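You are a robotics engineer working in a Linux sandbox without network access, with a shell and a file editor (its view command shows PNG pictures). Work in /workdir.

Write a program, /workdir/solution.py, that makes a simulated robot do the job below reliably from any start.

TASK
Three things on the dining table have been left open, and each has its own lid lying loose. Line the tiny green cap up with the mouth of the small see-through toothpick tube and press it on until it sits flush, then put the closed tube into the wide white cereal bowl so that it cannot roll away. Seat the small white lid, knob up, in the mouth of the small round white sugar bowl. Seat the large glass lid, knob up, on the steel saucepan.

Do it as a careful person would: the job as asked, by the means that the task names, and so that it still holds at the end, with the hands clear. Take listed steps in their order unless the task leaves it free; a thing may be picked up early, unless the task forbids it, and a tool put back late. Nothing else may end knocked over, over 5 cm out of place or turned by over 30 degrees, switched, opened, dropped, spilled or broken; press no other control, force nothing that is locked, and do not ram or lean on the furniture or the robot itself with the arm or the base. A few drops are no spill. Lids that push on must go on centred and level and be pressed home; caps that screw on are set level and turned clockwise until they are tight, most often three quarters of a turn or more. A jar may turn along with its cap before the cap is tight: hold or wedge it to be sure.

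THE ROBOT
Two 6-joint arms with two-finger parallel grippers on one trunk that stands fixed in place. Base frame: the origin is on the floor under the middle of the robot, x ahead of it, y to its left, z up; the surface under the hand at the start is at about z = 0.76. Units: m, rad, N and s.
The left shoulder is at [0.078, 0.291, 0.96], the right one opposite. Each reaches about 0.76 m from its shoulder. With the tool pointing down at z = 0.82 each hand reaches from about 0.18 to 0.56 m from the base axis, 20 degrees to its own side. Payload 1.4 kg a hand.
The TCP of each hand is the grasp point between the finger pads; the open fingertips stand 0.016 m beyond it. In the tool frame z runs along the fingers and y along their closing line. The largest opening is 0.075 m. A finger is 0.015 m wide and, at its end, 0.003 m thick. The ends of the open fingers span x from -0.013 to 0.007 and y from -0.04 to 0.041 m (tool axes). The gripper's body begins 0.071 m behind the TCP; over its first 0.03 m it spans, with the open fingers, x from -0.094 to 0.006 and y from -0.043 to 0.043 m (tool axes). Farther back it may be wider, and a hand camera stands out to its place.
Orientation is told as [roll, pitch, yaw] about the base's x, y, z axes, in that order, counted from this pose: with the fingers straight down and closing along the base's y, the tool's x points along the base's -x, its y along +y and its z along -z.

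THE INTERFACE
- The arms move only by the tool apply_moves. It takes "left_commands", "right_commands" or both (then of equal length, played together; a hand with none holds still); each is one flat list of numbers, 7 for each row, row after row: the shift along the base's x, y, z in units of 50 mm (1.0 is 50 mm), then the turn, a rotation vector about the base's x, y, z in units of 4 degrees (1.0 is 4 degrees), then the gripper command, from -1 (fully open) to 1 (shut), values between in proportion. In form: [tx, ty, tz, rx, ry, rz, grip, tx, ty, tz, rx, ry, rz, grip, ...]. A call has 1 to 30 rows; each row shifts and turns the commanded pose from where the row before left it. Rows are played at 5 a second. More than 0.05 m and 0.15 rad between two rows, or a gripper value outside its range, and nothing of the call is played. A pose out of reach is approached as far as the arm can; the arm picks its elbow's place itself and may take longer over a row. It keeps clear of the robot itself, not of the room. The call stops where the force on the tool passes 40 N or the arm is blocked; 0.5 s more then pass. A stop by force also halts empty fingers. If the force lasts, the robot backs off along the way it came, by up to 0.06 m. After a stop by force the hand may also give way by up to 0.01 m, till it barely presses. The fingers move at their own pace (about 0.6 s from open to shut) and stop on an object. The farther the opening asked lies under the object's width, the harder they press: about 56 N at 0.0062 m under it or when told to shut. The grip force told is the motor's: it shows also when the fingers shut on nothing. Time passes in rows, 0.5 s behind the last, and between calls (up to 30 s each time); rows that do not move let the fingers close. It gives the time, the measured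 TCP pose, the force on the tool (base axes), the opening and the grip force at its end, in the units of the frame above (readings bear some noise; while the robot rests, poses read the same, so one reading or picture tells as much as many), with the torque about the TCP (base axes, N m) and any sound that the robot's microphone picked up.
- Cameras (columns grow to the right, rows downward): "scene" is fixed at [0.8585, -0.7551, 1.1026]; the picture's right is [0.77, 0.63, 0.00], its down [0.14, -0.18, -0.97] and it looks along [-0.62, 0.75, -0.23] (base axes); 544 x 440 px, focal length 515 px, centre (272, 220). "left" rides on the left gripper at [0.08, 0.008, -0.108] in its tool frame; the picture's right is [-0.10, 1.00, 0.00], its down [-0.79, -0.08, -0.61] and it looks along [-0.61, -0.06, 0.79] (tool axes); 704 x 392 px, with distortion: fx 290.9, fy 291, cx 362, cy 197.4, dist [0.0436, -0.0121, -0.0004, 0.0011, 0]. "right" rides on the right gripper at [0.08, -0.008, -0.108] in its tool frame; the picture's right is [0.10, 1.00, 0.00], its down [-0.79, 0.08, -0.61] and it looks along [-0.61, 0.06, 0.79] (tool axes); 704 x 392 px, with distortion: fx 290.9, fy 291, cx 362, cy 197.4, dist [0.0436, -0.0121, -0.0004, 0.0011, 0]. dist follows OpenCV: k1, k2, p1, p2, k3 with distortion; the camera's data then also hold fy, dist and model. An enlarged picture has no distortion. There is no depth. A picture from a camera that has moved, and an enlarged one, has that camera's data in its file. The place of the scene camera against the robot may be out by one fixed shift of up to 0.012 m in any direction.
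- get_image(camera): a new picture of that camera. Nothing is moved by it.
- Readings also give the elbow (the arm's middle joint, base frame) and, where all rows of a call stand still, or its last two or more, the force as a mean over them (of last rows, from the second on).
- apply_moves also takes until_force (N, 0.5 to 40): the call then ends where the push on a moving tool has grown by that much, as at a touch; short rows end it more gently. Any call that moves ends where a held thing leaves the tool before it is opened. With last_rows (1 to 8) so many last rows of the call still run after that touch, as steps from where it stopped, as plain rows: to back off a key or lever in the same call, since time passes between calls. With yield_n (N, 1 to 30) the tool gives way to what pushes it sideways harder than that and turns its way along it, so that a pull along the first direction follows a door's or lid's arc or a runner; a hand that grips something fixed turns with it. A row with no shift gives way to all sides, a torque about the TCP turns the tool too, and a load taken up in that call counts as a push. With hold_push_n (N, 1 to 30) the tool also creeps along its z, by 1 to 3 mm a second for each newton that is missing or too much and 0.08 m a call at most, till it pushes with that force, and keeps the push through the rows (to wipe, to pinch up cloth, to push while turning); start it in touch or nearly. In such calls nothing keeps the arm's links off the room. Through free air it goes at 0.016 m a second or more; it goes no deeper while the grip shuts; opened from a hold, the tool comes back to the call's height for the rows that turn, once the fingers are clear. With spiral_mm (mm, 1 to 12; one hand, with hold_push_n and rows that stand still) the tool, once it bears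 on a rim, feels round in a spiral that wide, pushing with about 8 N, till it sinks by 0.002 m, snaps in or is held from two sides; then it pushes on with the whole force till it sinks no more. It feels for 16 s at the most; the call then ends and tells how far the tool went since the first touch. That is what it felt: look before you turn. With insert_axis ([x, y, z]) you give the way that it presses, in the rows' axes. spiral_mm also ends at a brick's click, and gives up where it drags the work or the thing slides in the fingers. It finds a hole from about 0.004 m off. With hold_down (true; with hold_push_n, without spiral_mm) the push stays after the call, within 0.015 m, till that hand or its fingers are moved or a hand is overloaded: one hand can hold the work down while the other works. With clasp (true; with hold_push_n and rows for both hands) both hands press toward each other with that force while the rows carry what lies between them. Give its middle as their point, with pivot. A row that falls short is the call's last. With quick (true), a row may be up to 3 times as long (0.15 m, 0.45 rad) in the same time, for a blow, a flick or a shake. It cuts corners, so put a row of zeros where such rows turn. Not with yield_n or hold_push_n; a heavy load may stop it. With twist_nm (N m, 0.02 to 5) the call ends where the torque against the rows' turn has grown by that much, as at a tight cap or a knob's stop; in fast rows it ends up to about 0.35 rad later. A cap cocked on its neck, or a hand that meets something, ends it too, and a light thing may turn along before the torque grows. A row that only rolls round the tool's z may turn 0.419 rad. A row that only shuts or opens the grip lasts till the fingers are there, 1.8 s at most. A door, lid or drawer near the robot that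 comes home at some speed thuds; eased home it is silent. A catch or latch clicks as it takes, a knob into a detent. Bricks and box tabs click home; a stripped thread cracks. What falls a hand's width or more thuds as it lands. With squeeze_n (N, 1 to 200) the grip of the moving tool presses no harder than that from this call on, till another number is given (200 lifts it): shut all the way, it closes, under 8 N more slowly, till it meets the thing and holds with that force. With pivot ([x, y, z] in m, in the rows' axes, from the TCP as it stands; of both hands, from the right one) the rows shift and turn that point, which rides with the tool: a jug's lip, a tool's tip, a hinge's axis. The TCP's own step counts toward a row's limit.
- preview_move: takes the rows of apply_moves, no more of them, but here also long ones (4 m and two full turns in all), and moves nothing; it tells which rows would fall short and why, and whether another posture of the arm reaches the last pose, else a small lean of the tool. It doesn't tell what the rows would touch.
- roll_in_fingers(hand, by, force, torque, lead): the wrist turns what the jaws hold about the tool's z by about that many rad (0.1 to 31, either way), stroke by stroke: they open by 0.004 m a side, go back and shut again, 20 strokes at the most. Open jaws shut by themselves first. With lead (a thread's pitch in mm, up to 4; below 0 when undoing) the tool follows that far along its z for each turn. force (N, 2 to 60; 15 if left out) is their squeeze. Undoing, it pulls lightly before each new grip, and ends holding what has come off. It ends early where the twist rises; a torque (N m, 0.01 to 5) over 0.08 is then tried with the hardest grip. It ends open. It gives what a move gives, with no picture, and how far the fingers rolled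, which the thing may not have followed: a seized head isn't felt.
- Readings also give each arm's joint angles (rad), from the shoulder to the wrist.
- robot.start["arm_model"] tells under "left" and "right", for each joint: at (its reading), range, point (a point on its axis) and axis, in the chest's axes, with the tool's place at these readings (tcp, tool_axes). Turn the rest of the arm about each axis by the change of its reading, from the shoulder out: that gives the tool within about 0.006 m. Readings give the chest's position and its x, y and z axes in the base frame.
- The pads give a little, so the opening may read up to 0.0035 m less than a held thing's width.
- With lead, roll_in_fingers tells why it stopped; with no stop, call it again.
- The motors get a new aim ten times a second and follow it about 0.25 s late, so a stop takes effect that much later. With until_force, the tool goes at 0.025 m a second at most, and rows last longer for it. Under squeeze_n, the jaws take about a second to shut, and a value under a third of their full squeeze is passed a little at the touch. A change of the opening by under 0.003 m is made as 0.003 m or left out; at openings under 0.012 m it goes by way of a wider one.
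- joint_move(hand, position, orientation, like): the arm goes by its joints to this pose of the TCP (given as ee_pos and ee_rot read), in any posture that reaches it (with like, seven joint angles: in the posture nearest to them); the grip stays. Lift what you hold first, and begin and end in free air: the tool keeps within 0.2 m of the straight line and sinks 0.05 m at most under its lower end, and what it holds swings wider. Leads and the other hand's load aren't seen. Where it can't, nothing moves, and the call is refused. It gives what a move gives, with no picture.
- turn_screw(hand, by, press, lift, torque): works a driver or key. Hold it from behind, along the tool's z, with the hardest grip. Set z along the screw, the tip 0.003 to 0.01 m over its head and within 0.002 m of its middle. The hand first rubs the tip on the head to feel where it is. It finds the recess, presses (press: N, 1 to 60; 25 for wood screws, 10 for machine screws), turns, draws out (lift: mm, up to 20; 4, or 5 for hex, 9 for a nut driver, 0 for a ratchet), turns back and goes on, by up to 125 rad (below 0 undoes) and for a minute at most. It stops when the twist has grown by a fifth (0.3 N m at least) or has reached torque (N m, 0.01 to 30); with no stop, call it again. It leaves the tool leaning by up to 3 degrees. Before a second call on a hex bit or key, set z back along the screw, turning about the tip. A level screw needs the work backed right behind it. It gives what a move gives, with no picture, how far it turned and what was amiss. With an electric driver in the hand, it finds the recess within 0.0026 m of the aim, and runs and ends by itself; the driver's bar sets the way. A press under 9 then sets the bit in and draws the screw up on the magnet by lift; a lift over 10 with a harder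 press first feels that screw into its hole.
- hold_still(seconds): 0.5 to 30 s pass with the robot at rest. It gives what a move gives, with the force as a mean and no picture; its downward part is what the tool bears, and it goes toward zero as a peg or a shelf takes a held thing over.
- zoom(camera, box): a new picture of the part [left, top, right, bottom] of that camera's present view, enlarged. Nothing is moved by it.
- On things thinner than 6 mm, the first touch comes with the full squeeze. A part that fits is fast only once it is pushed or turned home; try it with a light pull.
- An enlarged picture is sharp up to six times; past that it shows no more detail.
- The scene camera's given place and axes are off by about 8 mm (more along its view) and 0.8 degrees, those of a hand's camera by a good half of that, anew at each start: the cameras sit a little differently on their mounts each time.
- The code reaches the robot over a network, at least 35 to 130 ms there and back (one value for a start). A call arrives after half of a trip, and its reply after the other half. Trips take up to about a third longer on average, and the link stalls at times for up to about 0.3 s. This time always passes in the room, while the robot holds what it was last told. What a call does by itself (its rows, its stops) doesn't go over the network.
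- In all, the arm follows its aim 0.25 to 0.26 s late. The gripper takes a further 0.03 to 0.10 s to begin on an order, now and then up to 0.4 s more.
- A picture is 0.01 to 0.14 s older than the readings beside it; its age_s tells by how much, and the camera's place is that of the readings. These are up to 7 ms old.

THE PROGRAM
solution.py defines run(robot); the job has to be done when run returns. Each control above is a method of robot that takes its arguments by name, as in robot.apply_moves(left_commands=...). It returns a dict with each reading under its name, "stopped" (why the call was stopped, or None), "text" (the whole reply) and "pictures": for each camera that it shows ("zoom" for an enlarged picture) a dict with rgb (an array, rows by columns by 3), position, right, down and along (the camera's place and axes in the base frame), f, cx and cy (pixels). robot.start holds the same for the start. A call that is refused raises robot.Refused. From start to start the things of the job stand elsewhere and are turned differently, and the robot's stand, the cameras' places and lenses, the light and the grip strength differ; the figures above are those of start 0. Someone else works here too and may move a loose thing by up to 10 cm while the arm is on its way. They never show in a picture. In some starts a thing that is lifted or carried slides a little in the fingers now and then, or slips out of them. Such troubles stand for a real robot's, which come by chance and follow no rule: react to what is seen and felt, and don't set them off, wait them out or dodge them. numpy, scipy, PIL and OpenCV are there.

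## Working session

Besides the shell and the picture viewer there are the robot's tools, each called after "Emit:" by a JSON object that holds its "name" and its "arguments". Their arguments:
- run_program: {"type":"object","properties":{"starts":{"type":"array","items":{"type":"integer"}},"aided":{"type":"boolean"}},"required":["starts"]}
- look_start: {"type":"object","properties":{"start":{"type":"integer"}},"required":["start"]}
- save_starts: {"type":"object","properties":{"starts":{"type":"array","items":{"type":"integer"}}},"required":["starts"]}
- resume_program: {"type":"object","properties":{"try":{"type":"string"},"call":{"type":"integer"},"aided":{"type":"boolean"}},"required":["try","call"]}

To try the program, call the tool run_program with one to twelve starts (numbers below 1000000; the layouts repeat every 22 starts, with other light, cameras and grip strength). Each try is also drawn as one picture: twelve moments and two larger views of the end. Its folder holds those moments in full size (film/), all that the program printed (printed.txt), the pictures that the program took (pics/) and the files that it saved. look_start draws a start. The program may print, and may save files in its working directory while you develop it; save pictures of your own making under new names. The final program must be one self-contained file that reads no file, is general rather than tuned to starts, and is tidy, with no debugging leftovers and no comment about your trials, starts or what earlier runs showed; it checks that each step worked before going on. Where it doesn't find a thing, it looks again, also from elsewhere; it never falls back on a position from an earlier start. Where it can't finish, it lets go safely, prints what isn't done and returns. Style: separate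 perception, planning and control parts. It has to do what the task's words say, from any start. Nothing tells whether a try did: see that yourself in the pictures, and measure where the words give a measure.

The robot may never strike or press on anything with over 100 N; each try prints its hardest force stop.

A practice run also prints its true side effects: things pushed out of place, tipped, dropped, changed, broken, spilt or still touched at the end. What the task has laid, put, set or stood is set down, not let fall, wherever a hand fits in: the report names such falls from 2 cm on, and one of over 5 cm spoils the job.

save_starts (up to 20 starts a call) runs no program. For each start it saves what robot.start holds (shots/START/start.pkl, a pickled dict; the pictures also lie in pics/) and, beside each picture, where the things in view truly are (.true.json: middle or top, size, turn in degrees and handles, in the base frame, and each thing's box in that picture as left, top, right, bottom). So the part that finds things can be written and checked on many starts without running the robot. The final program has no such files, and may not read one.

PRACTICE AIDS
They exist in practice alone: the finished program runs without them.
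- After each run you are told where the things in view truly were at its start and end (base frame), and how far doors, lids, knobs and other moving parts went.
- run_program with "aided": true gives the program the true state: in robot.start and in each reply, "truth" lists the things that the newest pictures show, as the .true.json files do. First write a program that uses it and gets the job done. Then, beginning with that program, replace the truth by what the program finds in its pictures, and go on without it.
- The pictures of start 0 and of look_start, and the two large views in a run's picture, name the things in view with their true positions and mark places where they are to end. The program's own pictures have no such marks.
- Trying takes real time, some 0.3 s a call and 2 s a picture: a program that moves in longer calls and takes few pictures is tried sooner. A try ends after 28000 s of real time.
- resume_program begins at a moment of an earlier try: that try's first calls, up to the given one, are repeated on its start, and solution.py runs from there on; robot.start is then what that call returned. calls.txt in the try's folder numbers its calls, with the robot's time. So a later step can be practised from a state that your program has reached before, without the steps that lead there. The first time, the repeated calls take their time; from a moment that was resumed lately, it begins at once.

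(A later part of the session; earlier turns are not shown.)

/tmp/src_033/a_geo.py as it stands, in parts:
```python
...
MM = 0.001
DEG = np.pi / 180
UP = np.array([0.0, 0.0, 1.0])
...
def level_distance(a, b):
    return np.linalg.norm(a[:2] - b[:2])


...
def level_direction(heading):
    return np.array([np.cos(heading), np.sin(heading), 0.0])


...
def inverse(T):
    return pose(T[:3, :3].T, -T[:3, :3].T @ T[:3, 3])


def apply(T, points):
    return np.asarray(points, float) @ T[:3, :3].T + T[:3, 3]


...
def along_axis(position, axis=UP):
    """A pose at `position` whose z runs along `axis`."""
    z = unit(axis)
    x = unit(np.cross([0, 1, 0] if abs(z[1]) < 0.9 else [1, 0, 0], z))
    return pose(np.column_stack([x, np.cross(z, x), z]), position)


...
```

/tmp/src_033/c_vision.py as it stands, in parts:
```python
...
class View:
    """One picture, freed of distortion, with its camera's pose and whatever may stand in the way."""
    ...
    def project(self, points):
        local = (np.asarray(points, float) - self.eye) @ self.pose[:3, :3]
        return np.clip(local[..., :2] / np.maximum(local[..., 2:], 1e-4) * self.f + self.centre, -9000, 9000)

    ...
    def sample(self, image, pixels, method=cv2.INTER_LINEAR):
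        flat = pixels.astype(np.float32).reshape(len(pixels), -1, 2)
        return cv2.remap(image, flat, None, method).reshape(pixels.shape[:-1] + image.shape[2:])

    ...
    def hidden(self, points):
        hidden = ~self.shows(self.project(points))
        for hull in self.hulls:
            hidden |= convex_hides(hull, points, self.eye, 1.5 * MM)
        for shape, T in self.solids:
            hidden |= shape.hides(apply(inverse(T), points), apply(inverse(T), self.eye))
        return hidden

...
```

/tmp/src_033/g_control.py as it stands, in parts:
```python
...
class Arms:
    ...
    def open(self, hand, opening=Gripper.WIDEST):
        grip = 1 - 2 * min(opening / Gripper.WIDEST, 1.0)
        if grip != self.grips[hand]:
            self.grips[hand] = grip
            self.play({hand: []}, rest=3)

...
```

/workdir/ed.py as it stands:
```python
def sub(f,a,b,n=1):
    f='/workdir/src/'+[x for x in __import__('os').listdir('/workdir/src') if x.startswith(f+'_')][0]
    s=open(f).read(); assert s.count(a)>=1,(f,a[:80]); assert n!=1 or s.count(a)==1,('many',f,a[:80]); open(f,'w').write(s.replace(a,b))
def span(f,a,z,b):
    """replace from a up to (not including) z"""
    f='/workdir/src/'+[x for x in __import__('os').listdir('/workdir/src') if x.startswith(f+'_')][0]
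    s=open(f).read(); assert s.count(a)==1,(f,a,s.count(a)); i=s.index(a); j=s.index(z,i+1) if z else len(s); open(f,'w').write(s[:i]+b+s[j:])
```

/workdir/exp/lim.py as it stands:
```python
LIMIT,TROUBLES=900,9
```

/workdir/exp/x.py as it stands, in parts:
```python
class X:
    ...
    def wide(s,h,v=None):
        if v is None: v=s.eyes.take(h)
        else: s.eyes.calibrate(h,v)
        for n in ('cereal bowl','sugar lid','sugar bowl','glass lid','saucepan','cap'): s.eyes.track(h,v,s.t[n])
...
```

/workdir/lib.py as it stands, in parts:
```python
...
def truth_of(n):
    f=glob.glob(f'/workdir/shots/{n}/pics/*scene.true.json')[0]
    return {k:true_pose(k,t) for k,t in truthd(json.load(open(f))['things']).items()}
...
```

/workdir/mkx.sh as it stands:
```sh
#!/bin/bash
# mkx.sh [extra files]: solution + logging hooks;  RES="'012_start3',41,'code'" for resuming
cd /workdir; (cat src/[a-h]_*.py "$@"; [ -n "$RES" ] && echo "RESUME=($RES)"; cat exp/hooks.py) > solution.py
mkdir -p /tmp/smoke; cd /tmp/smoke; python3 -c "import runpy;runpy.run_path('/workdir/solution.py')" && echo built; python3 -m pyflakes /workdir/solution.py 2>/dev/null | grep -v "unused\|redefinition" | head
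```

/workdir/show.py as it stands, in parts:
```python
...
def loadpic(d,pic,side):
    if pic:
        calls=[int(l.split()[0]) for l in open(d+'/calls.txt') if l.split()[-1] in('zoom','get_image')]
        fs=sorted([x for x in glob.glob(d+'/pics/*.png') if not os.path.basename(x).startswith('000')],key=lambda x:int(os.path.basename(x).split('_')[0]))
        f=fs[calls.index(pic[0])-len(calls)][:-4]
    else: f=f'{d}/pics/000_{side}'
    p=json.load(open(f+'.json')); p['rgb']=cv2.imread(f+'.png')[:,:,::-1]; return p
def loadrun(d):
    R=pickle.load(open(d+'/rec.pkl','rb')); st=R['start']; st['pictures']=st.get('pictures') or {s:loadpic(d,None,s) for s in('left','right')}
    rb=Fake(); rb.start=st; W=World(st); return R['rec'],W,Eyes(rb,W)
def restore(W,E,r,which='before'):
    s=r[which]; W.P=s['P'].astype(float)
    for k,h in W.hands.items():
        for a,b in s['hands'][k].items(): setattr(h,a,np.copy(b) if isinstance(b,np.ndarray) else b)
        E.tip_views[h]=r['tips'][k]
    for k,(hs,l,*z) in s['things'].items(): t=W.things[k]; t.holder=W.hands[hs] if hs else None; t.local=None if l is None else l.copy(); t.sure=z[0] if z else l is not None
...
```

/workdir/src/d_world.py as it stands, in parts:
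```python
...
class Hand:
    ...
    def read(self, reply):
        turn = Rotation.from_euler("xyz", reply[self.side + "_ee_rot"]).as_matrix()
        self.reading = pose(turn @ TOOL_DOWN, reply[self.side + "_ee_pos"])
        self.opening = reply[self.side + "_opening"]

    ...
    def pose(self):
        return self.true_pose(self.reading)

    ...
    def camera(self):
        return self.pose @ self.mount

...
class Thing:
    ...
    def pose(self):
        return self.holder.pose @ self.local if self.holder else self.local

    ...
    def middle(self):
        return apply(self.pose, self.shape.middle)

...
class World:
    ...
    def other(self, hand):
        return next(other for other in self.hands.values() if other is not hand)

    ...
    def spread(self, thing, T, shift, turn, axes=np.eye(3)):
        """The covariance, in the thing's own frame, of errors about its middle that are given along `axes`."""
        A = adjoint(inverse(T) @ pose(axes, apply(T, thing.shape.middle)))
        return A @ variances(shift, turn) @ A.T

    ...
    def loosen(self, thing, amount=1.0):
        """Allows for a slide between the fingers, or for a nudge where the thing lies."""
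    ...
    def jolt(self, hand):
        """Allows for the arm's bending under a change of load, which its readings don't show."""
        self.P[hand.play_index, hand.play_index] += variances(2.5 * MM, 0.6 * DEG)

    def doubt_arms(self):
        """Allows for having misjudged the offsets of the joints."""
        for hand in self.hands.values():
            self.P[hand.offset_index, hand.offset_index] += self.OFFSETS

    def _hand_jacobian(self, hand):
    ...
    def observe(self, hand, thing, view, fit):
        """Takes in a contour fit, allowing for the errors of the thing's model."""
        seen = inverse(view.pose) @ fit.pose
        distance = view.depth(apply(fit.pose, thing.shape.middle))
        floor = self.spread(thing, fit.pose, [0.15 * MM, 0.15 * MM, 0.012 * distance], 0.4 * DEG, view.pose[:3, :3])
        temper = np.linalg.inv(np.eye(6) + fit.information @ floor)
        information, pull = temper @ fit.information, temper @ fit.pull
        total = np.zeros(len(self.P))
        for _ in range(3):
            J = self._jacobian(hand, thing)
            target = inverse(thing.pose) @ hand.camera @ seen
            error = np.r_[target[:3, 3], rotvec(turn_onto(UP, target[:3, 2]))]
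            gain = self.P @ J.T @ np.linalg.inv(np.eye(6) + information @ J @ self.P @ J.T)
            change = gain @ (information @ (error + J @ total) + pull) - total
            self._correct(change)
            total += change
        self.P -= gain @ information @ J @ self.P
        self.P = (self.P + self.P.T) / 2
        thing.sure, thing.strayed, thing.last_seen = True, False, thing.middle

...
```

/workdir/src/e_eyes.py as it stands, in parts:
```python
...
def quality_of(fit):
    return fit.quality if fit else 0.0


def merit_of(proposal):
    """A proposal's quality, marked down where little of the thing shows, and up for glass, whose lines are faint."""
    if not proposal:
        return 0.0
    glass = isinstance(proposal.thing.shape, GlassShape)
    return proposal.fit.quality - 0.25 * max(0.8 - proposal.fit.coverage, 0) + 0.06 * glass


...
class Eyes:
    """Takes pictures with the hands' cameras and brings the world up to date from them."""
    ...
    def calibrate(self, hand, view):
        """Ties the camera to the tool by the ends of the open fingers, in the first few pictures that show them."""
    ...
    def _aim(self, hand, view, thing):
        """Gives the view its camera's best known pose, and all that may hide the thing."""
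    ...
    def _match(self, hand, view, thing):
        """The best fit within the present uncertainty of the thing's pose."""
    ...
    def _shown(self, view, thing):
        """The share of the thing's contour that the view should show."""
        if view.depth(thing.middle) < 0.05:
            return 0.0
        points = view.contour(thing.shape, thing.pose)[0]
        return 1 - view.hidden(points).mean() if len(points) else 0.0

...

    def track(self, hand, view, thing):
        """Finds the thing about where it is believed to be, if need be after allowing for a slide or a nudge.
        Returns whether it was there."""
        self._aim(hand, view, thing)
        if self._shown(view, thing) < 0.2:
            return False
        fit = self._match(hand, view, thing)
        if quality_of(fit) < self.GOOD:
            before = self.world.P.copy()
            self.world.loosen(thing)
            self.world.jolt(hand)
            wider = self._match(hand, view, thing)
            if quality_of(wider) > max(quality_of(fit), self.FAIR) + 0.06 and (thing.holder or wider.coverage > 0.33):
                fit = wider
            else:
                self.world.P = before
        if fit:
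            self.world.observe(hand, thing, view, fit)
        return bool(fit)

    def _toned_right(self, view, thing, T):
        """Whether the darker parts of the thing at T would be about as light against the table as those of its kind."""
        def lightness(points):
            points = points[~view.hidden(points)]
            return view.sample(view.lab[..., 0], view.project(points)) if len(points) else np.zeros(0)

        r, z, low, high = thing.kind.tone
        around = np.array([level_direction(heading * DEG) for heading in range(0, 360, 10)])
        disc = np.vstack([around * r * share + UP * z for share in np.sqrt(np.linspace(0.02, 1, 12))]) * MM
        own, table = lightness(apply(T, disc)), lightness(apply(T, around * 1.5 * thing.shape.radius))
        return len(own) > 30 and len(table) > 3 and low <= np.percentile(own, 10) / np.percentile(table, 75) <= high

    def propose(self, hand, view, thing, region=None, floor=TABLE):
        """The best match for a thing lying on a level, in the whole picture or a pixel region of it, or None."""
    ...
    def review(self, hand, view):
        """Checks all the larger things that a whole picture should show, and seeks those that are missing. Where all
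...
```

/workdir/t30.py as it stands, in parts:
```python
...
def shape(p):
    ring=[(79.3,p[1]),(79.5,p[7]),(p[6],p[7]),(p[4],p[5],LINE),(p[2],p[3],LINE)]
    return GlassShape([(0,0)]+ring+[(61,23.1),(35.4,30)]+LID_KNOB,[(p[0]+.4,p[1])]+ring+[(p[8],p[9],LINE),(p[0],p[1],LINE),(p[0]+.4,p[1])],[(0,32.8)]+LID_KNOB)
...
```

```bash
cd /workdir; sed -n 95,200p src/c_vision.py
```

```text
    def edge_field(self, blur):
        """Edge directions as doubled-angle vectors, blurred: lines add up and texture cancels."""
        if blur not in self.fields:
            xx, yy, xy = ((a * b).sum(2) for a, b in ((self.gx, self.gx), (self.gy, self.gy), (self.gx, self.gy)))
            weight = self.free / (xx + yy + (2 * self.faint) ** 2)
            field = np.dstack([(xx - yy) * weight, 2 * xy * weight]).astype(np.float32)
            field -= cv2.GaussianBlur(field, (0, 0), 4 * blur) * 0.5
            self.fields[blur] = cv2.GaussianBlur(field, (0, 0), blur)
        return self.fields[blur]

    def edge_offsets(self, pixels, normals, spread):
        """How far (px) along each normal the best edge lies, and how clear it is (0 to 1)."""
        steps = np.arange(-int(2.5 * spread) - 2, int(2.5 * spread) + 3)
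        line = pixels[:, None] + steps[None, :, None] * normals[:, None]
        tangents = normals[:, ::-1] * [1, -1]
        gx, gy = (sum(self.sample(g, line + side * tangents[:, None]) for side in (-1.5, 0, 1.5)) / 3
                  for g in (self.gx, self.gy))
        slope = np.linalg.norm(gx * normals[:, None, :1] + gy * normals[:, None, 1:], axis=2)
        aligned = slope ** 2 / ((gx ** 2 + gy ** 2).sum(2) + 1e-6) * self.shows(line)
        before, peak, after = slope[:, :-2], slope[:, 1:-1], slope[:, 2:]
        offset = steps[1:-1] + np.clip(0.5 * (after - before) / np.maximum(2 * peak - before - after, 1e-6), -0.5, 0.5)
        clear = ((peak > before) & (peak >= after)) * aligned[:, 1:-1] ** 3 * peak ** 2 / (peak ** 2 + self.faint ** 2)
        best = np.argmax(clear * (peak + 1) ** 0.2 * np.exp(-0.5 * (offset / spread) ** 2), axis=1)
        rows = np.arange(len(pixels))
        return offset[rows, best], clear[rows, best]


def fit_contour(view, shape, start, prior, covariance, spread):
    """Draws the shape's contour from `start` onto the picture's edges, held by the prior pose and its covariance."""
    T, stiffness = start, np.linalg.inv(covariance)
    finest = np.clip(view.f[0] / 900, 1.0, 1.6)
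    for spread in list(np.geomspace(max(spread, 2 * finest), 1.3 * finest, 6)) + [1.3 * finest]:
        points, tangents = view.contour(shape, T)
        seen = ~view.hidden(points) if len(points) else np.zeros(0, bool)
        if seen.sum() < 12:
            return None
        points, normals = points[seen], view.normals(points[seen], tangents[seen])
        pixels = view.project(points)
        offset, clear = view.edge_offsets(pixels, normals, spread)
        gain = np.stack([((view.project(points + 1e-5 * e) - pixels) * normals).sum(1) for e in T[:3, :3].T], 1) / 1e-5
        J = np.hstack([gain, np.cross(apply(inverse(T), points), gain)])
        home, step = pose_twist(inverse(T) @ prior), np.zeros(6)
        for _ in range(3):
            weight = clear / (1 + ((offset - J @ step) / (0.6 * spread)) ** 2) ** 2
            weight *= min(1.0, 40 / len(points)) / (0.5 * spread) ** 2
            information = (J.T * weight) @ J
            step = np.linalg.solve(information + stiffness, (J.T * weight) @ offset + stiffness @ home)
        T = T @ twist_pose(step)
    residual = offset - J @ step
    quality = np.mean(clear * np.exp(-0.5 * (residual / (1.2 * finest)) ** 2)) - 1.5 * max(0.3 - seen.mean(), 0)
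    return Fit(T, information, (J.T * weight) @ residual, quality, seen.mean())


def search_contour(view, shape, orientations, region, place, scales, keep):
    """The likeliest poses of the shape with its middle in the pixel region (left, top, right, bottom), each with the
    precision it was sought to. `place` turns pixels into the points where the middle would be."""
    tile, found = 48 * max(1.0, view.f[0] / 400), []
    columns, rows = (np.linspace(a, b, int((b - a) / tile) + 2) for a, b in (region[::2], region[1::2]))
    for (left, right), (top, bottom) in itertools.product(zip(columns, columns[1:]), zip(rows, rows[1:])):
        centre = place(np.array([left + right, top + bottom]) / 2)
        if not 0.05 < view.depth(centre) < 1.0:
            continue
        across = shape.size * view.f[0] / view.depth(centre)
        blur = min((1.5, 2.5, 4.0, 6.0), key=lambda b: abs(b - 0.04 * across))
        grid = np.meshgrid(np.arange(left, right, 1.3 * blur), np.arange(top, bottom, 1.3 * blur))
        grid = np.stack(grid, axis=-1).reshape(-1, 2)
        middles = view.eye + np.vstack([(place(grid) - view.eye) * scale for scale in scales])
        for R in orientations:
            points, tangents = view.contour(shape, pose(R, centre - R @ shape.middle), 36)
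            if not len(points):
                continue
            x, y = view.normals(points, tangents).T
            pixels = view.project(points - centre + middles[:, None])
            field = view.sample(view.edge_field(blur), pixels)
            seen = np.maximum(view.shows(pixels).sum(1), 0.6 * len(points))
            score = (field[..., 0] * (x * x - y * y) + field[..., 1] * 2 * x * y).sum(1) / seen * blur ** 0.7
            best = score.argmax()
            found.append((score[best], pose(R, middles[best] - R @ shape.middle), blur))

    def differ(a, b):
        apart = np.linalg.norm(apply(a, shape.middle) - apply(b, shape.middle))
        return apart > 0.3 * shape.size or angle_between(a[:3, 2], b[:3, 2]) > 12 * DEG

    chosen = []
    for _, T, blur in sorted(found, key=lambda entry: -entry[0]):
        if len(chosen) < keep and all(differ(T, other) for other, _ in chosen):
            chosen.append((T, blur))
    return chosen


def neighbours(view, shape, T):
    """Poses nearer, farther and aside from T: a contour with parallel lines may have caught on the wrong ones."""
    sight = apply(T, shape.middle) - view.eye
    aside = [level_direction(heading * DEG) * share * shape.radius
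             for share, first in ((0.1, 0), (0.2, 22.5)) for heading in np.arange(first, 360, 45)]
    return [shifted(T, shift) for shift in [scale * sight for scale in (-0.08, -0.04, 0.04, 0.08)] + aside]


def tilts(T, pivot):
    """Poses tilted a little to all sides from T, as a lid may have turned about where it is gripped."""
    return [turned(T, rotation(T[:3, :3] @ level_direction(heading * DEG) * angle * DEG), pivot)
            for angle, first in ((2, 0), (4, 22.5)) for heading in np.arange(first, 360, 45)]


def colour_spots(view, colour, area=4e-4):
```

```bash
cd /workdir; cat > t56.py <<'EOF'
# relative error in distance of the fits, against apparent size and coverage
exec(open('/workdir/show.py').read().split("if __name__")[0])
rows=[]
for d in sorted(sum((glob.glob(f'/workdir/runs/{r}_*') for r in ('023','024','028','029','030','033')),[])):
    n=int(d.split('start')[-1])%22; tr=truth_of(n); rec,W,E=loadrun(d); fin=rec[-1]['after']
    log=open(d+'/log.txt').read()
    import re
    meta={int(m[1]):(float(m[2]),float(m[3])) for m in re.finditer(r'#(\d+) \w+ [lr] [a-z ]+ OK f(\d+) q\[.*?\] c([\d.]+)',log)}
    for i,r in enumerate(rec):
        if any(t[0] for t in r['before']['things'].values()): break
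        if r['kind']=='propose' or not r['ok'] or r['thing'] in('tube',) or i not in meta or r['thing'] not in tr: continue
        restore(W,E,r,'after'); h=W.hands[r['side']]; t=W.things[r['thing']]
        h.offsets=fin['hands'][r['side']]['offsets'].copy(); h.play=np.zeros(6); h.mount=fin['hands'][r['side']]['mount']
        m=apply(r['fit'][0],t.shape.middle); true=np.linalg.norm(apply(tr[r['thing']],t.shape.middle)-h.camera[:3,3])
        f,c=meta[i]
        rows.append((r['thing'],np.linalg.norm(m),t.shape.size*f/np.linalg.norm(m),c,r['fit'][1],np.linalg.norm(m)/true-1,os.path.basename(d),i,f))
pickle.dump(rows,open('/tmp/rows.pkl','wb'))
for name in sorted({r[0] for r in rows}):
    for lo,hi in((0.3,0.45),(0.45,0.6),(0.6,1)):
        for cl,ch in((0,0.7),(0.7,1.01)):
            x=np.array([r[1:6] for r in rows if r[0]==name and lo<=r[1]<hi and cl<=r[3]<ch])
            if len(x)>3: print(f'{name:12} d{lo}-{hi} c{cl}-{ch} n{len(x):3d} px{x[:,1].mean():4.0f} mean {x[:,4].mean()*100:5.1f} sd {x[:,4].std()*100:4.1f} max {np.abs(x[:,4]).max()*100:4.1f}')
print(*[(r[0],*np.round(r[1:6],2),r[6],r[7]) for r in rows if abs(r[5])>0.045 and r[1]>0.3],sep='\n')
EOF
python3 t56.py | sed 's/np.float64//g'
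```

```text
cap          d0.3-0.45 c0.7-1.01 n 30 px  61 mean   0.5 sd  1.0 max  2.3
cap          d0.45-0.6 c0.7-1.01 n 36 px  52 mean  -0.0 sd  0.6 max  1.3
cereal bowl  d0.3-0.45 c0-0.7 n  7 px  74 mean -13.7 sd 18.5 max 46.5
cereal bowl  d0.3-0.45 c0.7-1.01 n 64 px  71 mean  -2.0 sd  6.5 max 38.3
cereal bowl  d0.45-0.6 c0-0.7 n 44 px  44 mean  -0.5 sd  1.3 max  3.8
cereal bowl  d0.45-0.6 c0.7-1.01 n 73 px  45 mean  -0.2 sd  1.1 max  2.7
cereal bowl  d0.6-1 c0-0.7 n 16 px  34 mean  -0.9 sd  2.7 max  8.1
cereal bowl  d0.6-1 c0.7-1.01 n 25 px  36 mean   0.0 sd  1.0 max  2.5
glass lid    d0.3-0.45 c0-0.7 n 31 px  74 mean  -0.2 sd  0.7 max  1.3
glass lid    d0.3-0.45 c0.7-1.01 n 61 px  69 mean  -0.3 sd  1.3 max  7.0
glass lid    d0.45-0.6 c0-0.7 n 11 px  49 mean  -0.3 sd  1.2 max  2.6
glass lid    d0.45-0.6 c0.7-1.01 n 12 px  54 mean  -0.1 sd  0.9 max  2.0
glass lid    d0.6-1 c0-0.7 n  9 px  40 mean  -1.0 sd  0.5 max  1.9
glass lid    d0.6-1 c0.7-1.01 n  7 px  45 mean  -0.6 sd  0.4 max  1.1
saucepan     d0.3-0.45 c0.7-1.01 n 19 px  67 mean   0.9 sd  1.4 max  3.7
saucepan     d0.45-0.6 c0-0.7 n 13 px  55 mean   0.9 sd  1.2 max  3.2
saucepan     d0.45-0.6 c0.7-1.01 n 50 px  57 mean   0.4 sd  0.8 max  3.0
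saucepan     d0.6-1 c0-0.7 n 37 px  36 mean   1.1 sd  0.9 max  3.7
saucepan     d0.6-1 c0.7-1.01 n 13 px  36 mean   0.6 sd  1.0 max  2.5
sugar bowl   d0.3-0.45 c0-0.7 n 11 px  38 mean  -1.4 sd  0.8 max  2.8
sugar bowl   d0.3-0.45 c0.7-1.01 n 13 px  42 mean  -0.9 sd  0.5 max  1.7
sugar bowl   d0.45-0.6 c0-0.7 n 41 px  31 mean  -0.9 sd  1.4 max  5.7
sugar bowl   d0.45-0.6 c0.7-1.01 n 25 px  31 mean   0.0 sd  0.9 max  1.7
sugar bowl   d0.6-1 c0-0.7 n 12 px  24 mean  -0.3 sd  1.0 max  2.5
sugar bowl   d0.6-1 c0.7-1.01 n 42 px  24 mean  -0.2 sd  0.7 max  1.6
sugar lid    d0.3-0.45 c0-0.7 n 24 px  34 mean   0.8 sd  1.3 max  4.0
sugar lid    d0.3-0.45 c0.7-1.01 n 57 px  33 mean   0.4 sd  0.9 max  2.7
sugar lid    d0.45-0.6 c0-0.7 n 25 px  24 mean   0.1 sd  1.2 max  3.0
sugar lid    d0.45-0.6 c0.7-1.01 n109 px  24 mean   0.6 sd  1.1 max  4.0
sugar lid    d0.6-1 c0.7-1.01 n 44 px  20 mean   0.7 sd  0.6 max  2.1
('sugar bowl', (0.56), (28.57), (0.48), (0.67), (-0.06), '023_start101', 9)
('cereal bowl', (0.43), (55.66), (0.74), (0.64), (-0.38), '024_start111', 5)
('cereal bowl', (0.34), (69.15), (0.46), (0.74), (-0.47), '024_start111', 12)
('cereal bowl', (0.39), (60.67), (0.89), (0.66), (-0.36), '028_start135', 6)
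('cereal bowl', (0.34), (69.37), (0.36), (0.76), (-0.39), '028_start135', 12)
('glass lid', (0.41), (66.35), (0.84), (0.63), (0.07), '030_start213', 7)
('cereal bowl', (0.68), (35.19), (0.45), (0.65), (-0.08), '030_start216', 10)
('cereal bowl', (0.7), (34.07), (0.61), (0.68), (-0.05), '033_start238', 10)
```

```bash
cd /workdir; cp /tmp/src_033/e_eyes.py src/e_eyes.py; python3 - <<'EOF'
exec(open('ed.py').read())
sub('d','''+= self.OFFSETS
''','''+= 0.3 * self.OFFSETS
''')
sub('d','''        """Takes in a contour fit, allowing for the errors of the thing's model."""
''','''        """Takes in a contour fit, allowing for the errors of the thing's model. Its size tells less of the distance of
        a thing that is far off and partly hidden."""
''')
sub('d','''        floor = self.spread(thing, fit.pose, [0.15 * MM, 0.15 * MM, 0.012 * distance], 0.4 * DEG, view.pose[:3, :3])
''','''        in_depth = distance * np.hypot(0.012, 0.2 * distance ** 2 * (1 - fit.coverage))
        floor = self.spread(thing, fit.pose, [0.15 * MM, 0.15 * MM, in_depth], 0.4 * DEG, view.pose[:3, :3])
''')
span('e','    def track(self, hand, view, thing):','    def _toned_right','''    def _match_wider(self, hand, view, thing, bar, *allowances):
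        """A fit of a quality over `bar` once these allowances are made; where there is none, they are taken back."""
        before = self.world.P.copy()
        for allow in allowances:
            allow()
        fit = self._match(hand, view, thing)
        if quality_of(fit) > bar and (thing.holder or fit.coverage > 0.33):
            return fit
        self.world.P = before

    def track(self, hand, view, thing):
        """Finds the thing about where it is believed to be, if need be after allowing for a slide or a nudge, or for
        having misjudged where one hand is against the other. Returns whether it was there."""
        self._aim(hand, view, thing)
        if self._shown(view, thing) < 0.2:
            return False
        fit = self._match(hand, view, thing)
        if quality_of(fit) < self.GOOD:
            fit = self._match_wider(hand, view, thing, max(quality_of(fit), self.FAIR) + 0.06,
                                    lambda: self.world.loosen(thing), lambda: self.world.jolt(hand)) or fit
        if quality_of(fit) < self.FAIR + 0.1 and thing.holder is self.world.other(hand):
            fit = self._match_wider(hand, view, thing, self.GOOD, self.world.doubt_arms) or fit
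        if fit:
            self.world.observe(hand, thing, view, fit)
        return bool(fit)

''')
EOF
cat > t57.py <<'EOF'
# cross-looks: old and new tracking on the recorded looks
exec(open('/workdir/show.py').read().split("if __name__")[0])
from multiprocessing import Pool
fits=[]; _o=World.observe
def obs(s,h,t,v,f): fits.append(f); return _o(s,h,t,v,f)
World.observe=obs
def one(d):
    rec,W,E=loadrun(d); out=[]
    for i,r in enumerate(rec):
        th=r['before']['things']
        if not(r['kind']=='track' and r['thing'] in('cap','tube') and th[r['thing']][0] not in (None,r['side'])): continue
        if r['ok'] and r['fit'][1]>0.6: continue
        v=View(loadpic(d,r['pic'],r['side'])); h=W.hands[r['side']]; t=W.things[r['thing']]
        restore(W,E,r,'after'); a=apply(inverse(h.camera),t.middle); restore(W,E,r); fits.clear(); t0=time.process_time()
        ok=E.track(h,v,t)
        out.append((os.path.basename(d)[1:].replace('_start',':'),i,r['thing'],r['ok'],round(r['fit'][1],2) if r['fit'] else 0,ok,round(fits[0].quality,2) if ok else 0,round(np.linalg.norm(a-apply(inverse(h.camera),t.middle))*1000,1),round(time.process_time()-t0,1)))
    return out
ds=sorted(sum((glob.glob(f'/workdir/runs/{r}_*') for r in sys.argv[1:]),[]))
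res=sum(Pool(os.cpu_count()).map(one,ds,1),[])
print(len(res),'mean time',np.mean([x[-1] for x in res]))
for x in res:
    if x[3]!=x[5] or x[7]>0.6 or '238' in x[0] and x[1]<140: print(*x)
EOF
nproc; time python3 t57.py 033 030
```

```text
2
46 mean time 1.3999999999999995
33:226 57 cap True 0.57 True 0.69 5.8 1.7
33:238 91 cap False 0.43 False 0 0.0 2.4
33:238 93 tube False 0.24 False 0 0.0 1.6
33:238 95 cap True 0.56 True 0.56 0.3 1.5
33:238 97 tube False 0.23 False 0 0.0 1.6
33:238 99 cap False 0.38 False 0 0.0 1.3
33:238 101 tube False 0.22 True 0.78 33.2 1.4
33:238 105 tube False 0.24 True 0.74 27.1 1.3
33:238 109 tube False 0.29 True 0.79 25.6 1.6
33:238 113 tube False 0.28 True 0.72 25.0 1.5
33:238 115 cap True 0.59 True 0.59 0.1 0.8
33:238 117 tube False 0.24 True 0.78 25.1 1.3
33:238 120 tube False 0.43 True 0.76 23.4 1.6
33:238 122 cap True 0.59 True 0.59 0.0 0.8
33:238 124 tube False 0.28 True 0.77 24.5 1.4
33:238 127 tube False 0.35 True 0.83 25.4 1.5
33:238 130 tube False 0.33 True 0.75 26.0 1.6
33:238 134 tube False 0.26 False 0 0.0 1.3
33:238 138 tube False 0.17 False 0 0.0 1.2
33:238 151 cap True 0.57 True 0.76 12.9 1.4
33:238 165 cap True 0.56 True 0.84 17.6 1.3
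real	0m50.156s
user	1m7.037s
sys	0m1.009s
```

```bash
cd /workdir; ./lg 033_start226 '#(5[4-9]|6[0-9]) ' 170 | head -20
```

```text
[54 102.6] #54 track l cap OK f582 q[0.84] c0.54 in [0 0 0] 0.0 at [435 91 826] ax [-0.39 0.77 0.5 ]
[54 102.6] #55 track l tube OK f582 q[0.65 0.65] c0.64 in [0.1 -0.1 0 ] 0.0 at [442 55 808] ax [0 0.95 0.32]
[56 107.3] #56 track r tube OK f973 q[0.74 0.74] c0.46 in [0 0 0.2] 0.1 at [443 54 808] ax [0 0.95 0.32]
[56 107.3] #57 track r cap OK f973 q[0.57 0.39] c0.17 in [2.3 -0.1 0.1] 0.3 at [439 83 820] ax [-0.4 0.77 0.5 ]
[57 107.3] #58 track l cap OK f612 q[0.82 0.82] c0.54 in [0 0.1 0.1] 0.2 at [440 82 820] ax [-0.4 0.77 0.5 ]
[57 107.3] #59 track l tube OK f612 q[0.65 0.65] c0.50 in [0.2 0.2 0.1] 0.1 at [444 54 808] ax [0 0.95 0.32]
[60 117.5] #60 track r tube OK f1025 q[0.72 0.72] c0.37 in [0 0 0.2] 0.1 at [446 53 807] ax [0 0.95 0.32]
[60 117.5] #61 track r cap OK f1025 q[0.82 0.82] c0.21 in [-0.5 0 0 ] 0.2 at [446 71 814] ax [0 0.95 0.31]
[61 117.5] #62 track l cap OK f778 q[0.86 0.86] c0.51 in [0 0 -0] 0.7 at [446 70 814] ax [0.01 0.95 0.3 ]
[61 117.5] #63 track l tube OK f778 q[0.7 0.7] c0.24 in [-0.8 -0.4 0.1] 0.3 at [446 52 807] ax [0.01 0.95 0.31]
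[67 127.2] #64 gapfits [0.87 0.8 0.81 0.81 0.81 0.81] [36.3, 36.3, 36.3, 36.3, 36.3]
[71 142.2] #65 track l cereal bowl OK f291 q[0.91 0.91] c0.42 in [2.3 1.1 2.2] 0.5 at [589 49 794]
[71 142.2] #66 track l sugar bowl OK f291 q[0.66 0.66] c1.00 in [-0.2 1.1 0 ] 0.2 at [576 -229 793]
[72 142.2] #67 track l closed tube OK f773 q[0.77 0.77] c0.79 in [0 -0.1 0.1] 0.2 at [589 46 875] ax [-0.47 0.4 0.78]
[73 142.2] #68 track l cereal bowl OK f506 q[0.88] c0.44 in [0 -0.1 0.2] 0.1 at [589 49 794]
[83 162.3] #69 track l cereal bowl OK f291 q[0.83 0.83] c0.91 in [2.2 0.3 -0.7] 0.2 at [589 49 794]
```

```bash
cd /workdir; python3 - <<'EOF'
exec(open('ed.py').read())
sub('e','''        if quality_of(fit) < self.FAIR + 0.1 and thing.holder is self.world.other(hand):
            fit = self._match_wider(hand, view, thing, self.GOOD, self.world.doubt_arms) or fit
''','''        if not fit and thing.holder is self.world.other(hand) and self._shown(view, thing) > 0.5:
            fit = self._match_wider(hand, view, thing, self.GOOD, self.world.doubt_arms)
''')
EOF
time python3 t57.py 033 030 029 028 024 023 | grep -v "33:238 1[12]"; ./mkx.sh exp/lim.py
```

```text
62 mean time 0.9580645161290323
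33:238 91 cap False 0.43 False 0 0.0 2.6
33:238 93 tube False 0.24 False 0 0.0 1.5
33:238 95 cap True 0.56 True 0.56 0.3 1.0
33:238 97 tube False 0.23 False 0 0.0 1.6
33:238 99 cap False 0.38 False 0 0.0 0.7
33:238 101 tube False 0.22 True 0.78 33.2 1.6
33:238 105 tube False 0.24 True 0.74 27.1 1.4
33:238 109 tube False 0.29 True 0.79 25.6 1.5
33:238 130 tube False 0.33 False 0 0.0 1.0
33:238 134 tube False 0.26 False 0 0.0 1.2
33:238 138 tube False 0.17 False 0 0.0 1.3
built
real	0m48.297s
user	1m4.684s
sys	0m1.313s
```

```bash
cd /workdir; ./lg 028_start135 'cereal bowl|Trouble' 150 | head -14; python3 show.py 028_start135 s=1 6 12 && echo ok
```

```text
[0 0.0] #0 propose l cereal bowl OK f291 q[0.66] c0.89 at [381 256 794] 2.7s
[0 0.0] #6 _accept l cereal bowl OK f291 q[0.66] c0.89 at [384 256 794]
[2 19.9] >> locate cereal bowl saucepan glass lid sugar bowl sugar lid cap tube
[4 23.3] #12 track l cereal bowl OK f291 q[0.76 0.62] c0.36 in [9.7 -0.2 3.1] 1.2 at [377 260 794]
[12 37.3] #25 track r cereal bowl MISS f291 q[0.39 0.39] c0.66 1.8s
[12 37.3] #28 propose r cereal bowl OK f291 q[0.78] c0.69 at [676 3 794]
[12 37.3] #32 _accept r cereal bowl OK f291 q[0.78] c0.69 at [676 3 794]
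[12 37.3] >> stow_tube closed tube cereal bowl
[14 50.8] #34 track l cereal bowl OK f291 q[0.75 0.18] c0.74 in [-4 14.6 -1.9] 0.3 at [680 -6 794]
[30 76.8] #42 track r cereal bowl OK f291 q[0.8 0.79] c0.76 in [1.9 5 -1.9] 0.4 at [683 -7 794]
[73 141.3] >> locate closed tube cereal bowl
[77 156.2] #75 track l cereal bowl OK f291 q[0.86 0.86] c0.48 in [-2.4 2.9 -0.5] 0.2 at [683 -7 794]
[79 156.2] #78 track l cereal bowl OK f553 q[0.8] c0.50 in [0 -0.1 -0.1] 0.1 at [683 -7 794]
[89 174.6] #79 track l cereal bowl OK f291 q[0.88 0.88] c0.97 in [1 0.9 -1.2] 0.2 at [683 -7 794]
ok
```

View /workdir/v/a.png

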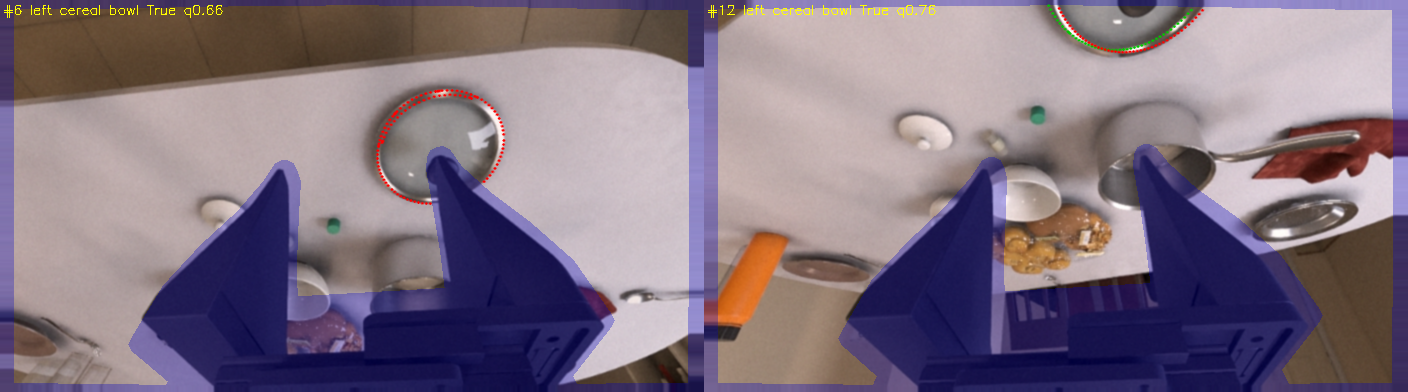

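```bash
cd /workdir; cat > t58.py <<'EOF'
# what the start pictures alone give, for all recorded runs
exec(open('/workdir/show.py').read().split("if __name__")[0])
from multiprocessing import Pool
def one(d):
    rec,W,E=loadrun(d); tr=truth_of(int(d.split('start')[-1])%22); out=[]
    for h,v in E.wide.items(): E.calibrate(h,v); E.review(h,v)
    n=0
    for k,t in W.things.items():
        if t.sure:
            n+=1; e=level_distance(t.middle,tr[k][:3,3])
            if e>0.045: out.append((k,round(e*1000),[o for o in tr if level_distance(t.middle,tr[o][:3,3])<0.045]))
    return os.path.basename(d),n,out
ds=sorted(sum((glob.glob(f'/workdir/runs/{r}_*') for r in sys.argv[1:]),[]))
res=Pool(2).map(one,ds,1)
print(len(res),sum(r[1] for r in res))
for r in res:
    if r[2]: print(*r)
EOF
time python3 t58.py 024 028 029
```

```text
34 120
024_start111 3 [('cereal bowl', 414, [])]
028_start118 3 [('saucepan', 47, [])]
028_start135 3 [('cereal bowl', 380, ['glass lid']), ('saucepan', 58, [])]
real	4m27.293s
user	8m25.811s
sys	0m8.023s
```

```bash
cd /workdir; grep -n "tone" -B3 -A3 src/b_models.py | sed -n 1,70p
```

```text
108-# What is known of a kind of thing beforehand: its shape; the ways it can rest on the table; a disc in it (r, z in mm)
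109-# with the range of its darker parts' lightness against the table's; for a small thing, the Lab colour by which it
110-# stands out; and its weight (N).
111:Kind = namedtuple("Kind", "shape rests tone colour weight", defaults=(None, None, 0.0))
112-
113-UPRIGHT = [np.eye(3)]
114-LYING = [along_axis(np.zeros(3), level_direction(heading * DEG))[:3, :3] for heading in range(0, 360, 15)]
```

```bash
cd /workdir; sed -n 60,135p src/b_models.py; python3 show.py 024_start111 s=1 5 12 && echo ok
```

```text
        """Points and tangents of the lines seen from `eye`, about `count` to the widest ring (in the shape's frame)."""
        spacing = 2 * np.pi * self.radius / count
        level = ((self.normal * self.rz[:-1]).sum(1) - self.normal[:, 1] * eye[2]) / (np.hypot(eye[0], eye[1]) + 1e-9)
        parts = []
        for i in range(1, len(self.rz) - 1):
            n = max(8, int(2 * np.pi * self.rz[i, 0] / spacing))
            theta = (np.arange(n) + 0.5) * 2 * np.pi / n
            before, after = (self.normal[k, 0] * np.cos(theta) > level[k] for k in (i - 1, i))
            convex = self.step[i - 1, 0] * self.step[i, 1] > self.step[i - 1, 1] * self.step[i, 0]
            theta = theta[before | after if self.lines[i] else (before != after) & convex]
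            parts.append(np.column_stack([np.full(len(theta), i), theta, np.zeros(len(theta))]))
        for i in np.nonzero(np.abs(level) < np.abs(self.normal[:, 0]))[0]:
            n = int(round(np.linalg.norm(self.step[i]) / spacing))
            for theta in np.arccos(level[i] / self.normal[i, 0]) * np.array([1, -1]):
                parts.append(np.column_stack([i + (np.arange(n) + 0.5) / max(n, 1), np.full(n, theta), np.ones(n)]))
        place, theta, flank = np.vstack(parts).T
        i, flank, theta = place.astype(int), flank[:, None] > 0, theta + heading_of(eye)
        out = np.column_stack([np.cos(theta), np.sin(theta), np.zeros(len(theta))])

        def spatial(rz):
            return rz[:, :1] * out + rz[:, 1:] * UP

        points = spatial(self.rz[i] + (place - i)[:, None] * self.step[i])
        tangents = np.where(flank, unit(spatial(self.step[i])), np.cross(UP, out))
        outward = spatial(np.where(flank, self.normal[i], unit(self.normal[i] + self.normal[i - 1])))
        seen = ~self.hides(points + 3 * self.GRID * outward, eye)
        return points[seen], tangents[seen]


class GlassShape(Shape):
    """A see-through solid, of which only some parts show or hide anything."""

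    def __init__(self, section, *parts):
        super().__init__(section)
        self.parts = [Shape(part) for part in parts]

    def hides(self, points, eye):
        return np.any([part.hides(points, eye) for part in self.parts], axis=0)

    def contour(self, eye, count):
        lines = []
        for part in self.parts:
            points, tangents = part.contour(eye, count * (part.radius / self.radius) ** 0.5)
            seen = ~np.any([other.hides(points, eye) for other in self.parts if other is not part], axis=0)
            lines.append((points[seen], tangents[seen]))
        return map(np.vstack, zip(*lines))


# What is known of a kind of thing beforehand: its shape; the ways it can rest on the table; a disc in it (r, z in mm)
# with the range of its darker parts' lightness against the table's; for a small thing, the Lab colour by which it
# stands out; and its weight (N).
Kind = namedtuple("Kind", "shape rests tone colour weight", defaults=(None, None, 0.0))

UPRIGHT = [np.eye(3)]
LYING = [along_axis(np.zeros(3), level_direction(heading * DEG))[:3, :3] for heading in range(0, 360, 15)]
GREEN, BEIGE = np.array([0, -0.2, 0]), np.array([0, 0, 0.4])
TUBE_BODY = [(0, 0), (10.55, 0, LINE), (10.55, 15.1), (10.9, 15.15, LINE), (10.9, 34.35, LINE), (10.55, 34.4),
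             (10.55, 35.4)]
CAP_HOME = 35.6 * MM
LID_RING = [(79.6, 1.5), (79.6, 9.8), (89, 10.2), (89.3, 12, LINE), (81.6, 14.7, LINE)]
LID_KNOB = [(11.9, 32.8, LINE), (9.3, 43.5), (16.7, 45.4), (20, 49.4), (20.5, 53.4), (18.6, 57.3), (10, 58.1), (0, 58)]

KINDS = {
    "cereal bowl": Kind(Shape([
        (0, 0), (33.5, 0), (33.8, 6.2), (45.2, 13.5), (57.5, 25), (67.5, 40.8), (73, 56.8), (74.4, 66.2), (73.7, 68.1),
        (72.6, 68.2), (71.5, 67), (69.6, 57), (63.7, 42), (53.7, 27.2), (41.8, 16.2), (25, 8), (0, 7.3)]),
        UPRIGHT, (62, 66, 0.48, 9)),
    "saucepan": Kind(Shape([
        (0, 0), (79, 0), (84.2, 3.7), (84.6, 12.4), (84.4, 84.3), (88.8, 88.1), (89, 89.5), (88.7, 90.2, LINE),
        (83.4, 85.3, LINE), (82.5, 8.2), (76, 4), (0, 4)]),
        UPRIGHT, (75, 88, 0, 0.65)),
    "glass lid": Kind(GlassShape(
        [(0, 0)] + LID_RING + [(61, 23.1), (35.4, 30)] + LID_KNOB,
        [(79.3, 1.5)] + LID_RING + [(79, 11.5), (79, 1.5, LINE), (79.3, 1.5)],
        [(0, 32.8)] + LID_KNOB),
        UPRIGHT, (19, 56, 0, 0.45), weight=3.0),
ok
```

View /workdir/v/a.png

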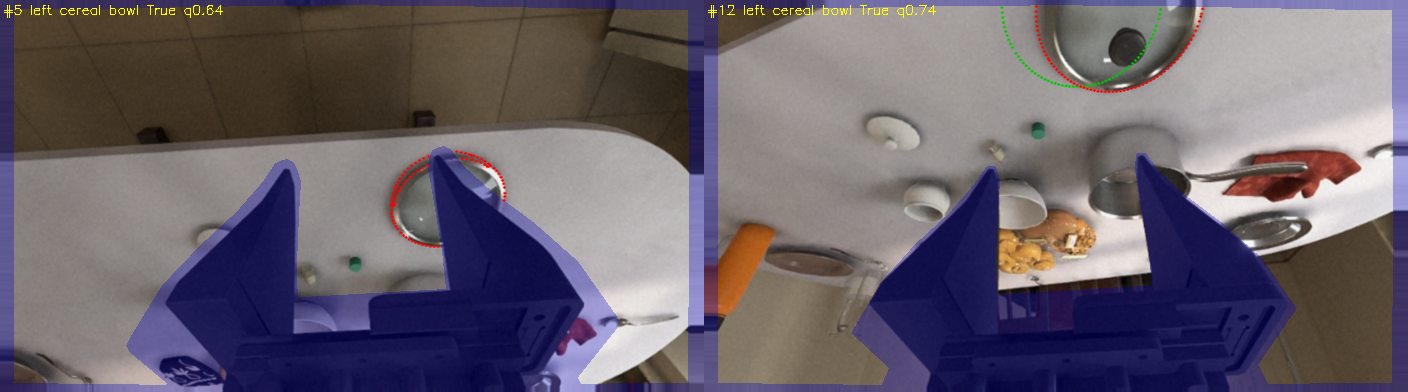

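```bash
cd /workdir; cat > t59.py <<'EOF'
# tones inside the cereal bowl, and inside the glass lid taken for it
exec(open('/workdir/show.py').read().split("if __name__")[0])
from multiprocessing import Pool
def tones(view,thing,T):
    def lab(points):
        points=points[~view.hidden(points)]
        return view.sample(view.lab,view.project(points)) if len(points) else np.zeros((0,3))
    r,z=62,66
    around=np.array([level_direction(h*DEG) for h in range(0,360,10)])
    disc=np.vstack([around*r*s+UP*z for s in np.sqrt(np.linspace(0.02,1,12))])*MM
    own,table=lab(apply(T,disc)),lab(apply(T,around*1.5*0.0744))
    if len(own)<=30 or len(table)<=3: return None
    t=table[table[:,0]>=np.percentile(table[:,0],50)]
    return np.r_[np.percentile(own[:,0],[10,25,50,75,90])/np.percentile(table[:,0],75),np.median(own[:,1:],0)-np.median(t[:,1:],0)]
def one(d):
    rec,W,E=loadrun(d); tr=truth_of(int(d.split('start')[-1])%22); out=[]; seen=set()
    for i,r in enumerate(rec):
        if r['kind']=='propose' or not r['ok'] or r['thing'] not in('cereal bowl','glass lid') or (r['pic'] and r['pic'][1]=='zoom'): continue
        restore(W,E,r,'after'); h=W.hands[r['side']]; t=W.things[r['thing']]
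        if t.holder or t.middle[2]>0.8: continue
        v=View(loadpic(d,r['pic'],r['side'])); E._aim(h,v,t); T=v.pose@r['fit'][0]
        if r['thing']=='glass lid': # the bowl's rim laid onto the lid's ring
            c=apply(T,[0,0,0.012]); c=v.eye+(c-v.eye)*74.4/89.3; T=along_axis(c-UP*0.066)
        x=tones(v,t,T)
        if x is not None: out.append((r['thing'] if r['thing']=='glass lid' or level_distance(t.middle,tr['cereal bowl'][:3,3])<0.15 else 'false',os.path.basename(d),i,x))
    return out
ds=sorted(sum((glob.glob(f'/workdir/runs/{r}_*') for r in sys.argv[1:]),[]))
res=sum(Pool(2).map(one,ds,1),[]); pickle.dump(res,open('/tmp/tones.pkl','wb'))
for k in('cereal bowl','glass lid','false'):
    x=np.array([r[3] for r in res if r[0]==k]); print(k,len(x)); print(np.percentile(x,[0,1,5,50,95,99,100],axis=0).round(2) if len(x)>8 else x.round(2))
EOF
time python3 t59.py 023 024 028 029 030 033
```

```text
cereal bowl 1028
[[ 0.24  0.36  0.37  0.47  0.49 -4.72 -8.68]
 [ 0.46  0.53  0.62  0.68  0.73 -3.11 -3.37]
 [ 0.59  0.65  0.72  0.78  0.84 -2.   -0.37]
 [ 0.81  0.88  0.99  1.1   1.18 -0.71  2.47]
 [ 1.1   1.2   1.32  1.4   1.48  0.15  7.38]
 [ 1.25  1.35  1.45  1.49  1.6   0.76 10.31]
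 [ 1.6   1.63  1.66  1.71  1.78  2.74 13.33]]
glass lid 355
[[ 0.2   0.25  0.51  0.68  0.7  -4.64 -3.06]
 [ 0.21  0.37  0.61  0.73  0.77 -4.4  -2.3 ]
 [ 0.28  0.43  0.68  0.77  0.81 -4.09 -1.1 ]
 [ 0.39  0.6   0.81  0.89  0.95 -2.94  0.35]
 [ 0.57  0.77  0.99  1.13  1.22  0.57  1.98]
 [ 0.76  0.86  1.1   1.24  1.35  0.9   4.09]
 [ 0.79  0.91  1.14  1.35  1.41  1.11  7.01]]
false 4
[[ 0.6   0.69  0.78  0.84  0.87 -2.67  0.65]
 [ 0.37  0.6   0.81  0.93  0.97 -2.58  0.52]
 [ 0.61  0.75  0.83  0.87  0.89 -3.68  0.78]
 [ 0.44  0.73  0.92  0.97  1.01 -3.29 -6.58]]
real	0m52.500s
user	1m35.229s
sys	0m5.086s
```

```bash
cd /workdir; cat > t60.py <<'EOF'
exec(open('/workdir/show.py').read().split("if __name__")[0])
_tr=Eyes._toned_right
for d in ('024_start111','028_start135'):
    rec,W,E=loadrun('/workdir/runs/'+d); h=W.hands['left']; v=E.wide[h]; E.calibrate(h,v)
    for name in('cereal bowl','glass lid'):
        Eyes._toned_right=lambda *a:True
        t=W.things[name]; p=E.propose(h,v,t)
        r,z,*_=t.kind.tone
        around=np.array([level_direction(h*DEG) for h in range(0,360,10)])
        disc=np.vstack([around*r*s+UP*z for s in np.sqrt(np.linspace(0.02,1,12))])*MM
        print(d,name,round(p.fit.quality,2),round(p.fit.coverage,2),round(merit_of(p),2),p.resting[:3,3],_tr(E,v,t,p.fit.pose),'shown',(~v.hidden(apply(p.fit.pose,disc))).mean())
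EOF
python3 t60.py
```

```text
024_start111 cereal bowl 0.64 0.74 0.63 [0.4327 0.2055 0.76  ] True shown 0.3819444444444444
024_start111 glass lid 0.69 0.55 0.69 [0.4757 0.2173 0.76  ] False shown 0.0
028_start135 cereal bowl 0.68 0.91 0.68 [0.3796 0.2546 0.76  ] True shown 0.7268518518518519
028_start135 glass lid 0.68 0.73 0.72 [0.4087 0.2631 0.76  ] False shown 0.0
```

```bash
cd /workdir; cat > t61.py <<'EOF'
import glob,re,sys,os,numpy as np
rows=[]
for d in sorted(sum((glob.glob(f'/workdir/runs/{r}_*') for r in sys.argv[1:]),[])):
    log=open(d+'/log.txt').read()
    q=[(float(m[3]),float(m[4]),m[1]) for m in re.finditer(r'#\d+ (track|_accept) [lr] cereal bowl OK f(29\d|28\d|30\d) q\[([\d.]+).*?\] c([\d.]+)',log)]
    merit=np.array([a-0.25*max(0.8-c,0) for a,c,_ in q if c>0.4])
    rows.append((round(np.median(merit),2),os.path.basename(d),round(merit.max(),2),round((merit>0.68).mean(),2),[(a,c) for a,c,k in q if k=='_accept']))
for r in sorted(rows)[:10]: print(*r)
print(sorted(round(a-0.25*max(0.8-c,0),2) for r in rows for a,c in r[-1]))
EOF
python3 t61.py 023 024 028 029 030 033
```

```text
0.73 029_start203 0.88 0.86 [(0.75, 0.87)]
0.73 033_start226 0.9 0.74 [(0.85, 0.64)]
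0.74 023_start100 0.87 0.83 [(0.79, 0.95)]
0.74 024_start117 0.89 0.85 [(0.81, 0.45)]
0.74 029_start207 0.87 0.76 [(0.83, 0.44)]
0.74 030_start265 0.86 0.79 [(0.68, 0.83)]
0.75 033_start225 0.86 0.93 [(0.74, 0.71)]
0.76 024_start114 0.91 0.92 [(0.83, 0.51)]
0.76 024_start129 0.85 1.0 [(0.81, 0.72)]
0.76 033_start222 0.91 0.88 [(0.86, 0.62)]
[0.56, 0.61, 0.62, 0.63, 0.64, 0.66, 0.68, 0.69, 0.69, 0.7, 0.72, 0.72, 0.73, 0.74, 0.74, 0.74, 0.74, 0.75, 0.75, 0.75, 0.75, 0.76, 0.76, 0.76, 0.76, 0.77, 0.77, 0.77, 0.78, 0.78, 0.78, 0.79, 0.79, 0.79, 0.79, 0.79, 0.79, 0.79, 0.8, 0.8, 0.8, 0.8, 0.8, 0.81, 0.81, 0.81, 0.81, 0.81, 0.81, 0.81, 0.81, 0.81, 0.82, 0.83, 0.83, 0.83, 0.83, 0.83, 0.83, 0.84, 0.85, 0.85, 0.85, 0.85, 0.86, 0.86, 0.86, 0.88, 0.88]
```

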